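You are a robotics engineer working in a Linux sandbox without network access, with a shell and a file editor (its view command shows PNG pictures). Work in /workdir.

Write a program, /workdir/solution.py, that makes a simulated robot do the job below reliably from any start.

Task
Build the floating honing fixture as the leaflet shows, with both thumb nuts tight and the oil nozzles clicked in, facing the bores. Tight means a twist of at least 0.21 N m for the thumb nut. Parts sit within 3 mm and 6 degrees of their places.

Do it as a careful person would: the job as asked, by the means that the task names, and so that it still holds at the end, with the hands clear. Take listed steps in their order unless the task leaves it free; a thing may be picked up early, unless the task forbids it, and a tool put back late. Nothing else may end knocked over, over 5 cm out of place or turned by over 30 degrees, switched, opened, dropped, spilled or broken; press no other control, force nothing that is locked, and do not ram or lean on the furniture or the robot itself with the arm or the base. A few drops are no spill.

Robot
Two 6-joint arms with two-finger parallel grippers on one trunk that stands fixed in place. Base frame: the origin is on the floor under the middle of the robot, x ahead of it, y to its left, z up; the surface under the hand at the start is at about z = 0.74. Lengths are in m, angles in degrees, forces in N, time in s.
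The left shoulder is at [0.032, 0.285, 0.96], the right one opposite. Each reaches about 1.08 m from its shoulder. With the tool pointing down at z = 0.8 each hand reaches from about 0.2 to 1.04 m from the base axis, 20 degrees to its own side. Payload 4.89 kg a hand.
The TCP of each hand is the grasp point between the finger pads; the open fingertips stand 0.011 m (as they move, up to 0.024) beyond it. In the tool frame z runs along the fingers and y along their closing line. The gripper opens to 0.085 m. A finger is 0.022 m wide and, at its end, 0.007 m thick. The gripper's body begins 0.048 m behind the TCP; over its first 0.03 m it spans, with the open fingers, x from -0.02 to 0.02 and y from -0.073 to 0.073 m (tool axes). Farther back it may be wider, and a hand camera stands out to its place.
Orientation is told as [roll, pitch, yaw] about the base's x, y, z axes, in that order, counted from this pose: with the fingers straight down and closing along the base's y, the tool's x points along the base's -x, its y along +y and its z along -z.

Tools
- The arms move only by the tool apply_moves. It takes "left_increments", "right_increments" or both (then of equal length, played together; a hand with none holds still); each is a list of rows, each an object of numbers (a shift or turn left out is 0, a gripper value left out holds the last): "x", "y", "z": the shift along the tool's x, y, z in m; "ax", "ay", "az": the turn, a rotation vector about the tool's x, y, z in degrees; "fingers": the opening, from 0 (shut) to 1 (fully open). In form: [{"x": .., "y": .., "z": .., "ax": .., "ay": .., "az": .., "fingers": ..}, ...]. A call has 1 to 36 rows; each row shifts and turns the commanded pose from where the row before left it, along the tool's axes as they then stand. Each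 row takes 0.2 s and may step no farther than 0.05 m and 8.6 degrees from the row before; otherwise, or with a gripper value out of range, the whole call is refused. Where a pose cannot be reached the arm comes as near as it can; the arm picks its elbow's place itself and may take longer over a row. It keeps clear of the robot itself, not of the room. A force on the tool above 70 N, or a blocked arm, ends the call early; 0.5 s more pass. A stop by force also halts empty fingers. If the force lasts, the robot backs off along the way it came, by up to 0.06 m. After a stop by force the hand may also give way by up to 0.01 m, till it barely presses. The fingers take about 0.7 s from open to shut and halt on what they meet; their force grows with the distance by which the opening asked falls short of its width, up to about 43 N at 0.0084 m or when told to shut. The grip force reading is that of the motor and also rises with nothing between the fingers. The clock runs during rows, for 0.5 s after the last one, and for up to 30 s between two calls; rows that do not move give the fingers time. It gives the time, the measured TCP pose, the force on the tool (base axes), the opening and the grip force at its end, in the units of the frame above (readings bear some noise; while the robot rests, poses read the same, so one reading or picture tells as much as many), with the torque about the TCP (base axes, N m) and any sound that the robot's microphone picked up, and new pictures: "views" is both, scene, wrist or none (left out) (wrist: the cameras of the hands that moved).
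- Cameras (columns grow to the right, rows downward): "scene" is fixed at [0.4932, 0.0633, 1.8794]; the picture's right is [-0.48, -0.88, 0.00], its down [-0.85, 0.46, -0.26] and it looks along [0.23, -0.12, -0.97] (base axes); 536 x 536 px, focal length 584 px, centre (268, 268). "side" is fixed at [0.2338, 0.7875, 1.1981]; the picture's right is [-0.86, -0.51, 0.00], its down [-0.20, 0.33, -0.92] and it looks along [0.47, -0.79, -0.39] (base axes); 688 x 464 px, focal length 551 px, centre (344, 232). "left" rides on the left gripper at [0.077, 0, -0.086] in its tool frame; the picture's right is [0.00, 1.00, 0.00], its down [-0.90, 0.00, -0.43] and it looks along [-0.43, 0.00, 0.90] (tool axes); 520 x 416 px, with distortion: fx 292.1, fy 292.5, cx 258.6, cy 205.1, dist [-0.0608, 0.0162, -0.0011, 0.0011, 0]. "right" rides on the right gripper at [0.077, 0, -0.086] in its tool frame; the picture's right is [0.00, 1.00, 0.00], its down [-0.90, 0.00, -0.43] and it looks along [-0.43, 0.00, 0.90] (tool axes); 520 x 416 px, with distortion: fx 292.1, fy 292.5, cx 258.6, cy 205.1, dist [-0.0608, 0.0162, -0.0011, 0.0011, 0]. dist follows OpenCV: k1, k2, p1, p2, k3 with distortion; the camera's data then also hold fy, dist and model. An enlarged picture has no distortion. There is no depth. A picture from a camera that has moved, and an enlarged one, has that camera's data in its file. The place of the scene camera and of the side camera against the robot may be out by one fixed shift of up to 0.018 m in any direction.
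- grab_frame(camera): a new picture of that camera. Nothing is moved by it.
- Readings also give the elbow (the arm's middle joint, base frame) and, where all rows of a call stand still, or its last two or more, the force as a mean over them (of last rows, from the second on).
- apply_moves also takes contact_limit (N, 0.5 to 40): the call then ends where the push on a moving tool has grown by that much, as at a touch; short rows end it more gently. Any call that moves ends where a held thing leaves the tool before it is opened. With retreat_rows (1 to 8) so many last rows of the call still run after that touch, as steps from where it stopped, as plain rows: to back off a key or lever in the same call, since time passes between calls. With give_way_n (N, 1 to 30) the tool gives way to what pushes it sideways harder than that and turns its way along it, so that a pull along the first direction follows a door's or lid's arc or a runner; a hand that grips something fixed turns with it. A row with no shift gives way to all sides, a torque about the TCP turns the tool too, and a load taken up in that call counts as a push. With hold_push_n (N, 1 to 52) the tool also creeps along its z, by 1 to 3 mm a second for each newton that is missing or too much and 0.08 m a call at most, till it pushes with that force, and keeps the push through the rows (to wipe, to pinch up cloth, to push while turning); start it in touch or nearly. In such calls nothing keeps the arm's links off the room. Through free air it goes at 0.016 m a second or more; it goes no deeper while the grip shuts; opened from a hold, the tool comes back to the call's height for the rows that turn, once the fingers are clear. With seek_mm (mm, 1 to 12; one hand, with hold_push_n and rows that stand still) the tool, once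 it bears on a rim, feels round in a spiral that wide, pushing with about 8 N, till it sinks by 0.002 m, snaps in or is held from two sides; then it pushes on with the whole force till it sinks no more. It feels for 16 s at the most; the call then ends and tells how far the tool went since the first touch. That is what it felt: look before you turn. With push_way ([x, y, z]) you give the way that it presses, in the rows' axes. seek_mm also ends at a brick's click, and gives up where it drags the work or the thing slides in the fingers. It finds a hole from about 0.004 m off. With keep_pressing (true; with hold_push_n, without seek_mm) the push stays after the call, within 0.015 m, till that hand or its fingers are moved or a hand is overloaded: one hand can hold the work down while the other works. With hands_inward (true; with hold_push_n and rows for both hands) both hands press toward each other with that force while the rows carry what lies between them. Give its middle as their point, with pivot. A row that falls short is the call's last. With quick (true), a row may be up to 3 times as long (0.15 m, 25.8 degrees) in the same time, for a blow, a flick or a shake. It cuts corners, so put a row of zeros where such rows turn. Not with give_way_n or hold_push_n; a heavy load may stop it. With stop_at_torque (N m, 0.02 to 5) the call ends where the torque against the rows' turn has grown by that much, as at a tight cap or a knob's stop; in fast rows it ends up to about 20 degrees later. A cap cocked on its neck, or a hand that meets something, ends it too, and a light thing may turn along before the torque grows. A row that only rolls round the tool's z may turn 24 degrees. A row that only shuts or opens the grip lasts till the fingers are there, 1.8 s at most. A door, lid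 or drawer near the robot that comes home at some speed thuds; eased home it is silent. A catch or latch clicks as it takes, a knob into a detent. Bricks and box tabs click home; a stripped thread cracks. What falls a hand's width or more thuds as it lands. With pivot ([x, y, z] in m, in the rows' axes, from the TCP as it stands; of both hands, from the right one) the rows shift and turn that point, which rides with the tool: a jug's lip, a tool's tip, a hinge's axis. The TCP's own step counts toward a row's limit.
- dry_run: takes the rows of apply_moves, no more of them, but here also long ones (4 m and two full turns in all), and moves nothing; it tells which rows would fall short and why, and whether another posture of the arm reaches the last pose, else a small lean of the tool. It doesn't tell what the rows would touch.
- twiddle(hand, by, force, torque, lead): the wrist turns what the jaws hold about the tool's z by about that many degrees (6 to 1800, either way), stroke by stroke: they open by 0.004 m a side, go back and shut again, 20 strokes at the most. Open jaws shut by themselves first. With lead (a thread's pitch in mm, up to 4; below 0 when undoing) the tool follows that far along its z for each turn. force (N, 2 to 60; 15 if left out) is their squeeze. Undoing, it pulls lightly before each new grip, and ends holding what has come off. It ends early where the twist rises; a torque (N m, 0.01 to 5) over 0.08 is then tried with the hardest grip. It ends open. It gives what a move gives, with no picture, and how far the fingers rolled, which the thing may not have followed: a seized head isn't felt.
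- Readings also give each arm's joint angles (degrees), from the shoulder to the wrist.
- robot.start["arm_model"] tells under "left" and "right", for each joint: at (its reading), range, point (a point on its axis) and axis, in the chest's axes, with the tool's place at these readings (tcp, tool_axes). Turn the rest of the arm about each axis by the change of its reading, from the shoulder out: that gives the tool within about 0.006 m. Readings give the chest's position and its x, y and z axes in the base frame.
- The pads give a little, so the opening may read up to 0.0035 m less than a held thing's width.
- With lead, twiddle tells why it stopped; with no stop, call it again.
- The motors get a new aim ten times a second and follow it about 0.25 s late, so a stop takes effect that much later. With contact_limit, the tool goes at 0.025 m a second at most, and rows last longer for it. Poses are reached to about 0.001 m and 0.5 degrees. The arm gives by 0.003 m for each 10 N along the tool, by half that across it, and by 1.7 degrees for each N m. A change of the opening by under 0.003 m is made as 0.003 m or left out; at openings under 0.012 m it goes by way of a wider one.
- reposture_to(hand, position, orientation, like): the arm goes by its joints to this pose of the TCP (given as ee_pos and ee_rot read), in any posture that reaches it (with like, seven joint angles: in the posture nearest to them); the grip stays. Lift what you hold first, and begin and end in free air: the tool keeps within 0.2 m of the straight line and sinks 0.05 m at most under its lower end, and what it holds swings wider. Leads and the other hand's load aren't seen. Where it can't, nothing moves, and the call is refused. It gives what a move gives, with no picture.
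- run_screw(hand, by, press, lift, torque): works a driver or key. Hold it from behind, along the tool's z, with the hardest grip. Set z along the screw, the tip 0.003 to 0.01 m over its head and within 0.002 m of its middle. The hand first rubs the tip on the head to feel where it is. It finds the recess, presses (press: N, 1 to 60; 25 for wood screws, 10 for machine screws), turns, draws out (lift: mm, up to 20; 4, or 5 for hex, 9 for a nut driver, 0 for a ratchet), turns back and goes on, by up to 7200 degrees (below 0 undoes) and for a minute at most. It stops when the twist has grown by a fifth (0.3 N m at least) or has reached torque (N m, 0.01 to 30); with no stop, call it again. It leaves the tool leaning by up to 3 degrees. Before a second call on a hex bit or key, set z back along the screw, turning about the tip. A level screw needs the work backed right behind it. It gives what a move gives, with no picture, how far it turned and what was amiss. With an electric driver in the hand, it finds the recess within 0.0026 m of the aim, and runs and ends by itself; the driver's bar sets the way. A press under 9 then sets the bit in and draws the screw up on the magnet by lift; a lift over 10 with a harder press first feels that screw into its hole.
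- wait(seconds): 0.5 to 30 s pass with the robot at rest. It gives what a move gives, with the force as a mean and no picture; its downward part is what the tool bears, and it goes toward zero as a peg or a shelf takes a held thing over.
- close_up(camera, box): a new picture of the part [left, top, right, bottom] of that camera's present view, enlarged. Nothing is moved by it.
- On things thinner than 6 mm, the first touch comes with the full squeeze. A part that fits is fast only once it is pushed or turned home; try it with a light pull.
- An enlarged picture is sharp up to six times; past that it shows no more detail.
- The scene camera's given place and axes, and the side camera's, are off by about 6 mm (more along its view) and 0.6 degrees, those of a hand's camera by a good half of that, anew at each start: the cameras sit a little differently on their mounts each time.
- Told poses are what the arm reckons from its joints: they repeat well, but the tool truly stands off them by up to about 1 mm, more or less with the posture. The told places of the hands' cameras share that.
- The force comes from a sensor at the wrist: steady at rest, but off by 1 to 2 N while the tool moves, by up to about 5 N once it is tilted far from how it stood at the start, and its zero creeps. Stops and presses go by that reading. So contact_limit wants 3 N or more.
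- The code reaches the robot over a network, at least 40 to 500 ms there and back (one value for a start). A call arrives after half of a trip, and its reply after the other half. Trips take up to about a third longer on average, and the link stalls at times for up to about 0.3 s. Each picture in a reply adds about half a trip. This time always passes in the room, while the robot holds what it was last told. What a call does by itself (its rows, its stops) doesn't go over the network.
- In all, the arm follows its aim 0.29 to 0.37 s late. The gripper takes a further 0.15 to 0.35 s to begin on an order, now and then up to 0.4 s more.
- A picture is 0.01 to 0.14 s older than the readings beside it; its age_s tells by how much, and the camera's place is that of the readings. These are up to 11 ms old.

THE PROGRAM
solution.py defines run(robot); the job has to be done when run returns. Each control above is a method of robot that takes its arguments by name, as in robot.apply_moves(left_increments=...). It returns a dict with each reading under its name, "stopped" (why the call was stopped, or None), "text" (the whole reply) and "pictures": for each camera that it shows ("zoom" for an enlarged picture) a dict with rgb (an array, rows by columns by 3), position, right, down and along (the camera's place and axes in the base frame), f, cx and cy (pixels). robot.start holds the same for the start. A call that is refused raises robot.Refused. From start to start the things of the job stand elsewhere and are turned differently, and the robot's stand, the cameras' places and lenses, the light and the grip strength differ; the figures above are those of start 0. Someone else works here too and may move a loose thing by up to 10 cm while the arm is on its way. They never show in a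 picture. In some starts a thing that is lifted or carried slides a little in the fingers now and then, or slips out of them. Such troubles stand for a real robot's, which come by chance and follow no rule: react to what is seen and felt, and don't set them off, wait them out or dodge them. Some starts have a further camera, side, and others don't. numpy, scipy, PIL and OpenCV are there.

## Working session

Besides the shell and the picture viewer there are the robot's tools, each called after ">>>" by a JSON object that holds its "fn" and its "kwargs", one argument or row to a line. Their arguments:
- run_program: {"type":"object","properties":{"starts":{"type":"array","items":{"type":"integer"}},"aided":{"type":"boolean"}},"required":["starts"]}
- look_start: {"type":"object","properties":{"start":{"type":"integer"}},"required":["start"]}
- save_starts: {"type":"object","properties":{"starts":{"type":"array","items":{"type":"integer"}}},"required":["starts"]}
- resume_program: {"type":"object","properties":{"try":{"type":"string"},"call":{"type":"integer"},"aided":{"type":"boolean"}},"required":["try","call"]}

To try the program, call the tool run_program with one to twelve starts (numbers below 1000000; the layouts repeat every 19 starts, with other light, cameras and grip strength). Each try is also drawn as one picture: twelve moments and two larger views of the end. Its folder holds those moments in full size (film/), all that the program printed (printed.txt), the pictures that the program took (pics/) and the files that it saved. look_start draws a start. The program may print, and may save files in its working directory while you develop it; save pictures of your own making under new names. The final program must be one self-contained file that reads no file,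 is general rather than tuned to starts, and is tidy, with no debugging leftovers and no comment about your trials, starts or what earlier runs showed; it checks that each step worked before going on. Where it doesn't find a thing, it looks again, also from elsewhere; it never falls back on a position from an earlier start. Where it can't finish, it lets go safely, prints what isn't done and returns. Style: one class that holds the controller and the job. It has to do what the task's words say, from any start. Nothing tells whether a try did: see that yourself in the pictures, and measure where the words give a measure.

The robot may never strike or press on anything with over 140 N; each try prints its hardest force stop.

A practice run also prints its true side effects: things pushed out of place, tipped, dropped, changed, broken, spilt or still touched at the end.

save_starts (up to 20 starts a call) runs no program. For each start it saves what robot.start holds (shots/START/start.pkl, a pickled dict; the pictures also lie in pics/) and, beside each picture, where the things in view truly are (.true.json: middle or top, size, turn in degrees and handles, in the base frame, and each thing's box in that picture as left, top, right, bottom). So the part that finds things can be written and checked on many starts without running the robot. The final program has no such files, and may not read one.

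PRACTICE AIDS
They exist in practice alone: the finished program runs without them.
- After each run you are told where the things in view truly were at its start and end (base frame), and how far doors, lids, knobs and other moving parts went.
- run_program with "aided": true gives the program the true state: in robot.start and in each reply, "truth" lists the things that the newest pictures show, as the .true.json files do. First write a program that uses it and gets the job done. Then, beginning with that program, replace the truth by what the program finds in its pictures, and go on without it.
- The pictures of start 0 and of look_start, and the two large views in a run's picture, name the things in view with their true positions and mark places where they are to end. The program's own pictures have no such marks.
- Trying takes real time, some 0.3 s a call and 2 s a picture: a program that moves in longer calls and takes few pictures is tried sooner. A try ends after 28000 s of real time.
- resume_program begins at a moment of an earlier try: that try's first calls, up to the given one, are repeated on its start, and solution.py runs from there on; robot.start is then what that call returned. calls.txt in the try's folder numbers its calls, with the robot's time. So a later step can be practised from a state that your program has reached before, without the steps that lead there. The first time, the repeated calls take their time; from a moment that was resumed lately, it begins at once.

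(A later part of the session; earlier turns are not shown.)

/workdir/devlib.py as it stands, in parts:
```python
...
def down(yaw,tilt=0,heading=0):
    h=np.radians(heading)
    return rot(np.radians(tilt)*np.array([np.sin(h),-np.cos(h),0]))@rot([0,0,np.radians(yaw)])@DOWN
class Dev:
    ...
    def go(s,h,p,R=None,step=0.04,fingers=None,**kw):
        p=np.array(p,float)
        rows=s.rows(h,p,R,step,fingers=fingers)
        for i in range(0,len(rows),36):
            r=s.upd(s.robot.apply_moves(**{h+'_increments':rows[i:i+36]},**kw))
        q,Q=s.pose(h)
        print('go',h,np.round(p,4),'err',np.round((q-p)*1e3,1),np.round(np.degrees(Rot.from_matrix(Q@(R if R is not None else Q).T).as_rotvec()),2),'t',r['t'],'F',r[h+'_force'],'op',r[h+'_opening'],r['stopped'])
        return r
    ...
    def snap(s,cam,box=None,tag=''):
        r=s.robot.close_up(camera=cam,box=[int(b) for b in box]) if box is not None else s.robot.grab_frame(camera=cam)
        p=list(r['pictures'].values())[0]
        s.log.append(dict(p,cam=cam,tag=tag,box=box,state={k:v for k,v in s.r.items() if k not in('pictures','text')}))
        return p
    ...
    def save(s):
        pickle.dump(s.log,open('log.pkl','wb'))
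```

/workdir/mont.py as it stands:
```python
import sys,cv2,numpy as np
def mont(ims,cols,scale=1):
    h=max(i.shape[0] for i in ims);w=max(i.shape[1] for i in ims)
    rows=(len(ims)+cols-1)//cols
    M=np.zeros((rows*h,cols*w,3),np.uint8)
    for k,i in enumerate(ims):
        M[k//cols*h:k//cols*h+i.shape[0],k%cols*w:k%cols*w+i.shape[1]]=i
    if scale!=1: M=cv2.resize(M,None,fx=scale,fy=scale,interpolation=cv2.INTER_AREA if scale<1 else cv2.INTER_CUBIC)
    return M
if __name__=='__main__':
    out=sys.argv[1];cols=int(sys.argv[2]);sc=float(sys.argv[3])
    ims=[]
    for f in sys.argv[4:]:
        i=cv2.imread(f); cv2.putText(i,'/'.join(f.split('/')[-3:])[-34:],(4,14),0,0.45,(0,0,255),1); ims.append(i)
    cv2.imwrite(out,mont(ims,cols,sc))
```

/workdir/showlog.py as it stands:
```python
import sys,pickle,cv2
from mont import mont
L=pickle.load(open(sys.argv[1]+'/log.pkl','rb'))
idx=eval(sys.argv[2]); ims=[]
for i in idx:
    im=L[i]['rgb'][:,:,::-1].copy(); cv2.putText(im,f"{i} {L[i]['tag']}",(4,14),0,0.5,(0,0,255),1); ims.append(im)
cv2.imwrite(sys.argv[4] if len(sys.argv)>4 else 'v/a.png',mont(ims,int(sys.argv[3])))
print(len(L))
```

```bash
cd /workdir; grep -v '^right_\|^chest\|elbow' runs/005_start10/printed.txt | head -90;  python3 showlog.py runs/005_start10 "[0,1,2,3]" 2
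```

```text
go right [ 0.35 -0.35  1.2 ] err [ 0.1  0.7 -0.3] [ 0.  -0.2  0. ] t 2.3 F [0.1, 0.2, -0.1] op 0.0853 None
go left [ 0.72 -0.05  1.  ] err [ 0.4 -0.3 -0.6] [0.35 0.24 0.04] t 5.0 F [0.7, -0.2, -0.1] op 0.0853 None
grip 0.085 0.0853 0.1 5.8
grip 0.05 0.0504 0.0 7.4
grip 0.0 0.0 33.5 9.3
go left [ 0.72 -0.05  1.  ] err [ 0.   0.1 -0.2] [-0.2   0.04  0.24] t 12.5 F [0.1, 0.0, 0.1] op 0.0 None
go left [0.55 0.35 0.9 ] err [0.5 0.8 0. ] [-0.1 -0.4 -0.3] t 15.8 F [0.2, 0.0, -0.2] op 0.0 None
wait 16.8 [0.5508, 0.3503, 0.8999] [0.1, -0.3, -0.3] [-0.2, -0.3, -0.2] [0.06, -0.03, 0.0] 0.0 33.6 None
wait 17.8 [0.5507, 0.3505, 0.8997] [0.1, -0.3, -0.3] [-0.1, -0.2, -0.5] [0.05, -0.01, -0.01] 0.0 32.7 None
wait 18.9 [0.5507, 0.3505, 0.8997] [0.1, -0.3, -0.3] [-0.2, -0.1, -0.2] [0.02, -0.04, -0.01] 0.0 33.6 None
zero 19.8 [0.5507, 0.3505, 0.8997] [0.1, -0.3, -0.3] [0.0, -0.5, -0.1] [0.07, -0.01, 0.0] 0.0 33.3 None
zero 20.6 [0.5507, 0.3506, 0.8997] [0.1, -0.3, -0.3] [-0.2, -0.2, -0.2] [0.03, -0.03, 0.0] 0.0 33.7 None
down80 21.7 [0.5517, 0.3503, 0.8199] [0.1, -0.3, -0.3] [0.4, 0.0, 0.0] [-0.01, 0.05, 0.01] 0.0 32.7 None
wait 22.7 [0.5516, 0.3504, 0.82] [0.1, -0.3, -0.3] [0.5, 0.1, 0.0] [-0.01, 0.06, 0.02] 0.0 33.3 None
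wait 23.8 [0.5517, 0.3504, 0.82] [0.1, -0.3, -0.3] [0.3, 0.1, 0.1] [-0.03, 0.04, 0.01] 0.0 33.2 None
x+0.3 24.6 [0.5516, 0.3504, 0.82] [0.1, -0.3, -0.3] [0.5, 0.2, 0.0] [-0.03, 0.06, 0.02] 0.0 33.3 None
x+0.3 25.5 [0.5517, 0.3504, 0.82] [0.1, -0.3, -0.3] [0.5, -0.1, -0.3] [0.0, 0.07, 0.01] 0.0 33.8 None
x+0.3 26.4 [0.5525, 0.3506, 0.82] [0.1, -0.3, -0.3] [0.3, 0.1, -0.4] [-0.03, 0.03, 0.01] 0.0 33.0 None
x+0.3 27.2 [0.5525, 0.3506, 0.82] [0.1, -0.3, -0.3] [0.3, -0.1, -0.4] [0.01, 0.02, 0.01] 0.0 33.6 None
y80 28.7 [0.5529, 0.4306, 0.82] [0.1, -0.3, -0.3] [-0.1, -0.5, -0.1] [0.07, -0.03, 0.0] 0.0 33.3 None
wait 29.8 [0.5529, 0.4305, 0.8199] [0.1, -0.3, -0.3] [-0.1, -0.4, 0.2] [0.05, -0.02, 0.01] 0.0 33.6 None
y-80 31.2 [0.5526, 0.3504, 0.82] [0.1, -0.3, -0.3] [0.0, 0.4, 0.5] [-0.08, 0.02, 0.02] 0.0 33.4 None
wait 32.3 [0.5526, 0.3506, 0.82] [0.1, -0.3, -0.3] [0.2, 0.5, 0.3] [-0.08, 0.06, 0.02] 0.0 33.6 None
az60 33.6 [0.5526, 0.3505, 0.82] [0.3, -0.1, -60.3] [0.3, -0.3, -0.1] [0.04, 0.06, 0.0] 0.0 33.3 None
wait 34.6 [0.5526, 0.3504, 0.8201] [0.4, -0.1, -60.1] [0.1, -0.1, 0.1] [0.02, 0.04, 0.0] 0.0 33.2 None
az-60 35.9 [0.5526, 0.3505, 0.82] [0.1, -0.2, 0.0] [-0.4, 0.3, 0.5] [-0.04, -0.03, 0.0] 0.0 33.7 None
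wait 36.9 [0.5526, 0.3505, 0.8201] [0.1, -0.3, -0.1] [-0.4, -0.1, 0.2] [0.02, -0.04, 0.01] 0.0 33.4 None
touch 40.2 [0.553, 0.3506, 0.7639] [0.0, -0.2, -0.1] [0.1, -0.5, 0.2] [0.02, 0.01, 0.02] 0.0 33.8 stopped in row 4 (left hand): the force on the tool changed by as much as was asked; the commanded pose now lies on the row's line, as far along as the tool got
t: 40.2
left_ee_pos: [0.553, 0.3506, 0.7639]
left_ee_rot: [0.0, -0.2, -0.1]
left_force: [0.1, -0.5, 0.2]
left_torque: [0.02, 0.01, 0.02]
left_opening: 0.0
left_gripper_force: 33.8
left_joint angles: [-7.6, 25.3, 0.0, 124.5, 150.0, 90.0, -7.7]
left joints allow a turn about the tool's z of: [160.0, -180.0]
stopped in row 4 (left hand): the force on the tool changed by as much as was asked; the commanded pose now lies on the row's line, as far along as the tool got
wait 41.2 [0.553, 0.3506, 0.7639] [0.1, -0.3, -0.1] [0.3, -0.3, 0.2] [0.05, 0.04, 0.02] 0.0 33.6 None
zero 42.1 [0.553, 0.3507, 0.7639] [0.1, -0.3, -0.1] [0.2, -0.1, 0.1] [0.02, 0.02, 0.02] 0.0 33.8 None
up5 43.0 [0.5529, 0.3505, 0.7693] [0.1, -0.3, -0.1] [0.3, 0.1, -0.6] [-0.03, 0.05, -0.01] 0.0 33.4 None
touch slow 44.9 [0.5529, 0.3506, 0.764] [0.0, -0.2, -0.1] [0.1, -0.5, 0.4] [0.08, 0.03, -0.01] 0.0 32.8 stopped in row 7 (left hand): the force on the tool changed by as much as was asked; the commanded pose now lies on the row's line, as far along as the tool got
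up5 45.8 [0.5529, 0.3507, 0.7691] [0.1, -0.3, -0.1] [0.4, 0.0, -0.4] [-0.01, 0.08, -0.01] 0.0 33.7 None
push 48.5 [0.5528, 0.3507, 0.7637] [0.1, -0.1, -0.1] [-2.4, -0.2, 11.3] [0.03, 0.13, 0.02] 0.0 33.2 None
t: 48.5
left_ee_pos: [0.5528, 0.3507, 0.7637]
left_ee_rot: [0.1, -0.1, -0.1]
left_force: [-2.4, -0.2, 11.3]
left_mean force: [-1.74, -0.23, 8.67]
left_torque: [0.03, 0.13, 0.02]
left_opening: 0.0
left_gripper_force: 33.2
left_joint angles: [-7.6, 25.3, 0.0, 124.4, 149.9, 90.0, -7.7]
left joints allow a turn about the tool's z of: [160.0, -180.0]
wait 49.5 [0.5528, 0.3507, 0.7637] [0.1, -0.1, -0.1] [-2.3, -0.4, 11.2] [0.03, 0.15, 0.0] 0.0 33.2 None
up5 50.4 [0.5528, 0.3507, 0.7648] [0.0, -0.2, -0.1] [0.2, -0.2, 0.0] [0.02, 0.04, 0.0] 0.0 33.9 None
up80 51.5 [0.5529, 0.3506, 0.8449] [0.1, -0.3, -0.1] [0.1, 0.1, -0.5] [0.0, 0.02, 0.0] 0.0 33.5 None
grip 0.054 0.0544 0.1 53.2
touch54 57.6 [0.5532, 0.3506, 0.7601] [0.0, -0.2, -0.1] [0.8, -0.5, 1.0] [0.04, 0.08, 0.01] 0.0544 0.0 stopped in row 4 (left hand): the force on the tool changed by as much as was asked; the commanded pose now lies on the row's line, as far along as the tool got
up120 58.8 [0.5522, 0.3503, 0.8805] [0.1, -0.3, -0.1] [0.3, -0.5, -0.3] [0.08, 0.06, -0.01] 0.0544 0.1 None
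every row is in reach
go left [1.05 0.45 0.85] err [-0.1  0.2 -1.2] [ 0.09  0.3  -0.15] t 62.1 F [1.0, -0.1, 1.0] op 0.0544 None
[-10.8, 68.5, 0.0, 37.2, 134.9, 84.7, -9.6]
wait 63.2 [1.0499, 0.4503, 0.8485] [0.2, -30.0, -0.2] [0.9, 0.2, 1.0] [-0.05, 0.2, -0.02] 0.0544 0.0 None
every row is in reach
go left [1.09 0.45 0.8 ] err [-0.2 -0.3 -0.5] [-0.35  0.2  -0.05] t 64.5 F [1.1, 0.0, 1.1] op 0.0544 None
[-11.0, 77.6, 0.0, 34.8, 156.6, 82.0, -7.7]
wait 65.5 [1.0898, 0.4495, 0.7998] [-0.5, -44.9, 0.3] [1.4, 0.1, 1.0] [-0.01, 0.3, -0.01] 0.0544 0.0 None
every row is in reach
go left [1.11 0.45 0.79] err [0.  0.5 0.2] [ 0.32  0.3  -0.12] t 66.6 F [1.7, -0.2, 0.8] op 0.0544 None
[-10.9, 83.7, 0.0, 26.5, 159.5, 81.9, -7.4]
wait 67.6 [1.11, 0.4504, 0.7904] [0.5, -49.8, -0.5] [1.3, -0.5, 0.6] [0.05, 0.23, 0.03] 0.0544 0.1 None
every row is in reach
go left [1.13 0.45 0.79] err [ 0.2 -0.4 -0.2] [-0.11 -0.1   0.24] t 68.5 F [1.0, -0.1, 1.3] op 0.0544 None
[-10.7, 91.9, 0.0, 12.8, 159.4, 81.4, -5.9]
wait 69.6 [1.1301, 0.4496, 0.7901] [-0.2, -55.3, 0.4] [0.9, -0.6, 1.1] [0.03, 0.24, 0.05] 0.0544 0.0 None
go left [0.8  0.45 0.95] err [ 0.   0.4 -0.2] [-0.2 -0.2  0.2] t 72.3 F [0.6, 0.1, -0.5] op 0.0544 None
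4
```

View /workdir/v/a.png

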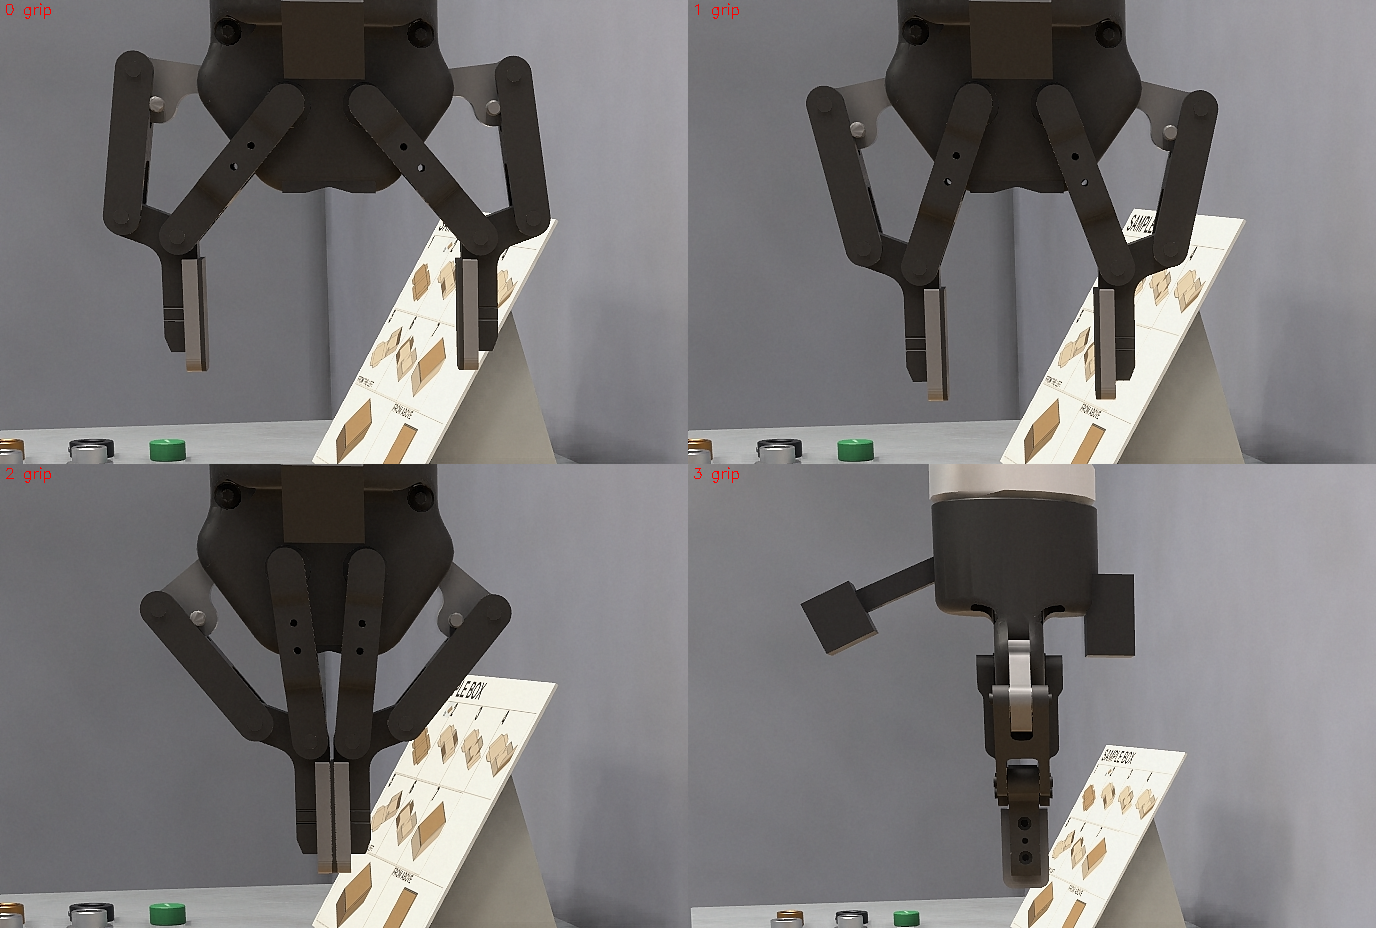

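```bash
cd /workdir; cat > geo.py <<'E'
import numpy as np, cv2, pickle
from types import SimpleNamespace as NS
from scipy.spatial.transform import Rotation as Rot
def cam(p):
    T=np.eye(4); T[:3,0]=p['right'];T[:3,1]=p['down'];T[:3,2]=p['along'];T[:3,3]=p['position']
    T[:3,:3]=Rot.from_matrix(T[:3,:3]).as_matrix(); return T
def tw(v):
    T=np.eye(4);T[:3,3]=v[:3];T[:3,:3]=Rot.from_rotvec(v[3:]).as_matrix();return T
def proj(p,T,X):
    c=(X-T[:3,3])@T[:3,:3]; return np.stack([p['cx']+p['f']*c[...,0]/c[...,2],p['cy']+p['f']*c[...,1]/c[...,2]],-1)
def rect(p,T,B,xr,yr,res,z=0,off=0.5):
    xs=np.arange(xr[1],xr[0],-res); ys=np.arange(yr[1],yr[0],-res)
    X=np.stack(np.broadcast_arrays(xs[:,None],ys[None],z),-1)@B[:3,:3].T+B[:3,3]
    u=(proj(p,T,X)-off).astype(np.float32)
    return cv2.remap(p['rgb'],u[...,0],u[...,1],cv2.INTER_LINEAR)
E
cat > t1.py <<'E'
from geo import *
from mont import mont
from scipy.optimize import minimize
L=pickle.load(open('runs/004_start10/log.pkl','rb'))
idx=[1,3,5,7,9,11]
B=tw(np.array([0.825,0,0.758,0,0,0]))
def ims(v,blur):
    C=tw(np.r_[v[0],v[1],0,v[2]*5,v[3]*5,v[4]*5]*1e-3); C[:3,3]=np.array([[0,1,0],[-.9,0,-.43],[-.43,0,.9]])@[v[0]*1e-3,v[1]*1e-3,0]
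    return C,[rect(L[i],cam(L[i])@C,B,(-0.05,0.075),(-0.11,0.11),0.0005,z=v[5]*1e-3) for i in idx]
def cost(v,blur):
    C,I=ims(v,blur); G=[]
    for im in I:
        g=np.log(im.astype(np.float32).mean(2)+10); m=cv2.erode((im.max(2)>0).astype(np.uint8),np.ones((9,9)))
        e=np.hypot(cv2.Sobel(g,5,1,0),cv2.Sobel(g,5,0,1))*m; e=np.minimum(e,1)
        G.append(cv2.GaussianBlur(e,(0,0),blur))
    return -sum((G[a]*G[b]).sum() for a in range(6) for b in range(a))
v=np.zeros(6)
for b in (6,3,1.5,0.7):
    v=minimize(cost,v,args=(b,),method='Powell',options=dict(xtol=0.02,ftol=1e-4)).x; print(v.round(2))
C,I=ims(v,1); np.save('C10.npy',C)
I=[rect(L[i],cam(L[i])@C,B,(-0.06,0.08),(-0.13,0.13),0.00025,z=v[5]*1e-3) for i in idx]
M=np.median(np.array(I),0).astype(np.uint8)
cv2.imwrite('v/a.png',mont([M[:,:,::-1],I[0][:,:,::-1]],1))
E
python3 t1.py
```

```text
[-0.16 -1.2  -0.01  0.42 -0.18  0.95]
[-0.16 -1.2  -0.01  0.42 -0.18  0.95]
[-0.16 -1.18 -0.01  0.42 -0.18  0.95]
[-0.14 -0.8   0.09  0.41  0.01  0.94]
```

View /workdir/v/a.png

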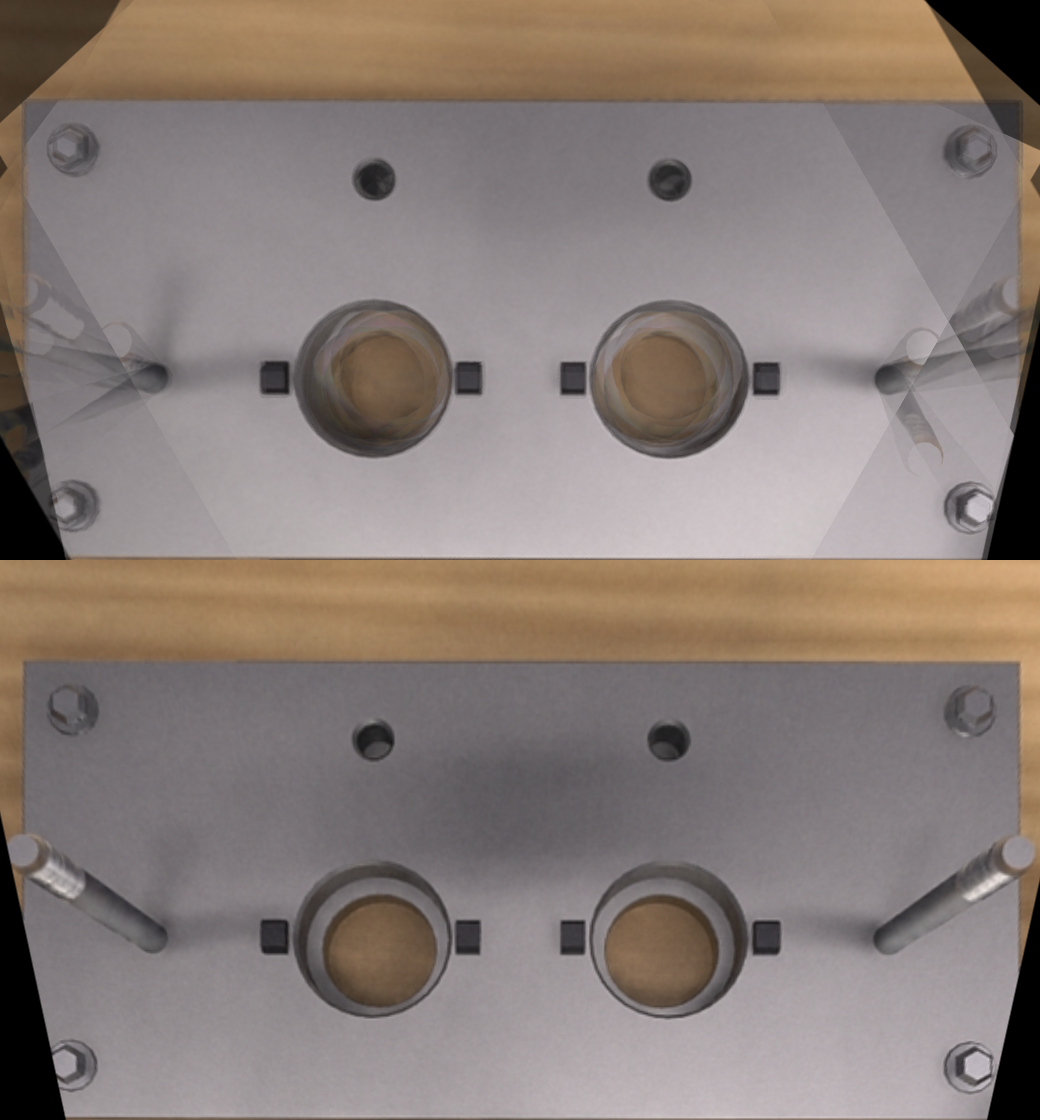

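```bash
cd /workdir; cat > t2.py <<'E'
from geo import *
from mont import mont
from scipy.optimize import minimize
from scipy.signal import find_peaks
L=pickle.load(open('runs/004_start10/log.pkl','rb')); C=np.load('C10.npy')
def polar(i,x,y,z,R):
    r=np.arange(2,R,0.05)*1e-3; a=np.linspace(0,2*np.pi,180,endpoint=False)
    X=np.stack([x+r[:,None]*np.cos(a),y+r[:,None]*np.sin(a),z+0*r[:,None]*a],-1)
    T=cam(L[i])@(C if L[i]['cam']=='left' else np.eye(4))
    u=(proj(L[i],T,X)-.5).astype(np.float32)
    I=cv2.remap(np.sqrt(L[i]['rgb'].astype(np.float32)),u[...,0],u[...,1],cv2.INTER_CUBIC)
    return r,np.minimum(np.linalg.norm(np.gradient(I,axis=0),axis=2),0.15).mean(1)
for n,ii,X,R in [('sleeve',(15,16),[0.694,-0.094,0.759],21),('nest',(21,22),[0.788,0.326,0.758],29),('ring',(23,24),[0.896,0.327,0.752],29),('bush',(25,26),[0.752,-0.235,0.76],24),('spacer',(27,28),[0.762,-0.135,0.783],12),('nut',(29,30),[0.892,-0.417,0.76],18),('bore',(11,3),[0.8101,0.0367,0.758],22),('hole',(14,3),[0.86,0.0367,0.758],7)]:
  for i in ii:
    best=min(((-(polar(i,X[0]+a,X[1]+b,X[2],R)[1]**3).sum(),a,b) for a in np.arange(-5,5.1,1)*1e-3 for b in np.arange(-5,5.1,1)*1e-3))
    v=minimize(lambda v:-(polar(i,X[0]+v[0]*1e-3,X[1]+v[1]*1e-3,X[2],R)[1]**3).sum(),np.array(best[1:])*1e3+.01,method='Nelder-Mead',options=dict(initial_simplex=np.array(best[1:])*1e3+np.array([[0,0],[.5,0],[0,.5]]))).x
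    r,e=polar(i,X[0]+v[0]*1e-3,X[1]+v[1]*1e-3,X[2],R); k,_=find_peaks(e,prominence=0.008)
    print(n,v.round(1),[(round(r[j]*1e3,2).item(),round(float(e[j]),2)) for j in k])
I=[]
def R_(i,X,yaw,xr,yr,res):
    B=tw(np.array([*X,0,0,np.radians(yaw)])); im=rect(L[i],cam(L[i])@C,B,xr,yr,res)[:,:,::-1].copy()
    for x in np.arange(-0.1,0.1,0.01):
        r=int(round((xr[1]-x)/res)); cv2.line(im,(0,r),(8,r),(255,0,0)); cv2.putText(im,'%d'%round(x*1e3),(10,r+4),0,0.35,(255,0,0))
        c=int(round((yr[1]-x)/res)); cv2.line(im,(c,0),(c,8),(255,0,0)); cv2.putText(im,'%d'%round(x*1e3),(c-8,20),0,0.35,(255,0,0))
    return im
a=R_(17,[0.729,-0.008,0.7475],-9,(-0.025,0.03),(-0.05,0.05),0.0001)
b=np.hstack([R_(24,[0.896,0.327,0.756],66,(-0.03,0.03),(-0.03,0.03),0.00012),R_(21,[0.788,0.326,0.758],-59,(-0.03,0.03),(-0.03,0.03),0.00012)])
cv2.imwrite('v/a.png',mont([a,b],1))
E
python3 t2.py
```

```text
sleeve [-0.3 -0.3] [(2.6, 0.06), (3.5, 0.07), (3.8, 0.07), (5.7, 0.07), (6.95, 0.07), (12.7, 0.08), (14.3, 0.14), (15.1, 0.11), (17.6, 0.1), (18.25, 0.15)]
sleeve [ 0.1 -0.7] [(2.6, 0.06), (3.8, 0.06), (6.5, 0.07), (12.65, 0.07), (12.95, 0.07), (14.05, 0.1), (15.35, 0.15), (17.35, 0.15), (18.0, 0.11)]
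nest [-2.6 -0.4] [(2.7, 0.05), (3.6, 0.05), (4.65, 0.06), (7.7, 0.06), (9.85, 0.07), (12.65, 0.07), (13.6, 0.1), (14.55, 0.14), (16.9, 0.08), (17.85, 0.07), (19.1, 0.09), (21.0, 0.12), (22.8, 0.1), (24.4, 0.11), (25.9, 0.12), (28.1, 0.1)]
nest [ 0.3 -3.9] [(9.95, 0.07), (11.7, 0.07), (14.8, 0.15), (20.55, 0.12), (21.35, 0.12), (23.0, 0.1), (24.4, 0.11), (26.0, 0.12), (27.9, 0.08)]
ring [-0.3 -0.1] [(3.65, 0.05), (4.8, 0.05), (14.3, 0.07), (17.3, 0.08), (17.95, 0.08), (19.25, 0.13), (20.25, 0.14), (22.1, 0.06), (26.15, 0.13), (26.7, 0.13)]
ring [-0.  -0.6] [(2.65, 0.04), (13.3, 0.07), (14.0, 0.07), (15.95, 0.07), (19.1, 0.11), (19.95, 0.14), (26.0, 0.14)]
bush [0.1 2.8] [(11.35, 0.04), (14.2, 0.1), (15.15, 0.12), (15.45, 0.15), (21.6, 0.15), (22.5, 0.09), (22.8, 0.09)]
bush [-2.2 -1.2] [(5.8, 0.04), (14.2, 0.09), (15.1, 0.14), (15.35, 0.15), (15.65, 0.15), (21.6, 0.15)]
spacer [0.3 2.4] [(2.7, 0.05), (3.35, 0.06), (4.55, 0.15), (5.4, 0.13), (9.55, 0.13), (10.3, 0.13)]
spacer [-1.8 -1.4] [(2.6, 0.06), (3.05, 0.06), (4.45, 0.13), (5.3, 0.15), (9.5, 0.15), (10.3, 0.12)]
nut [0.1 2.8] [(2.45, 0.07), (3.65, 0.08), (4.25, 0.12), (5.55, 0.13), (15.4, 0.15), (15.9, 0.12)]
nut [-2.  -1.3] [(2.45, 0.07), (4.2, 0.12), (5.25, 0.14), (5.5, 0.15), (5.8, 0.14), (15.4, 0.15), (15.5, 0.15)]
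bore [0.4 0.3] [(9.15, 0.06), (11.4, 0.07), (15.65, 0.08), (18.7, 0.13), (19.95, 0.14)]
bore [ 0.3 -0. ] [(6.1, 0.05), (9.5, 0.06), (13.85, 0.06), (18.6, 0.13), (20.0, 0.14)]
hole [0.3 0.1] [(2.25, 0.06), (2.95, 0.07), (3.25, 0.08), (3.6, 0.08), (4.35, 0.15), (5.15, 0.09)]
hole [ 0.1 -0.7] [(4.4, 0.15), (5.55, 0.1)]
```

View /workdir/v/a.png

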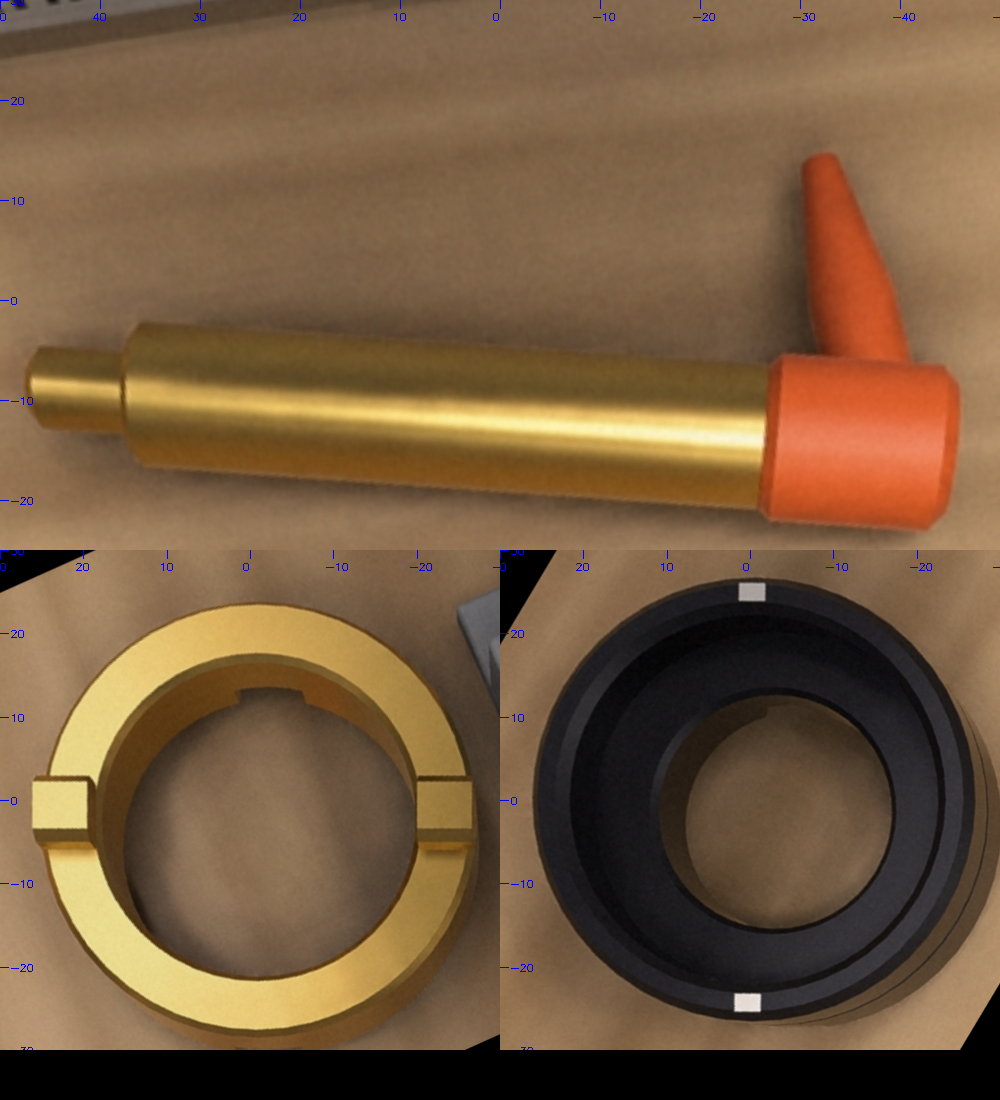

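```bash
cd /workdir; cat > solution.py <<'E'
import sys,os; sys.path.insert(0,'/workdir')
import numpy as np
from devlib import *
def run(robot):
    d=Dev(robot)
    d.go('left',[0.36,0.55,1.0],down(0))
    d.go('right',[0.36,-0.55,1.0],down(0))
    H,W=robot.start['pictures']['scene']['rgb'].shape[:2]
    for i in range(3):
        for j in range(3):
            x=round(j*(W-180)/2); y=round(i*(H-180)/2)
            d.snap('scene',[x,y,x+180,y+180],'tile')
    d.save()
E
```

```text
(no output)
```

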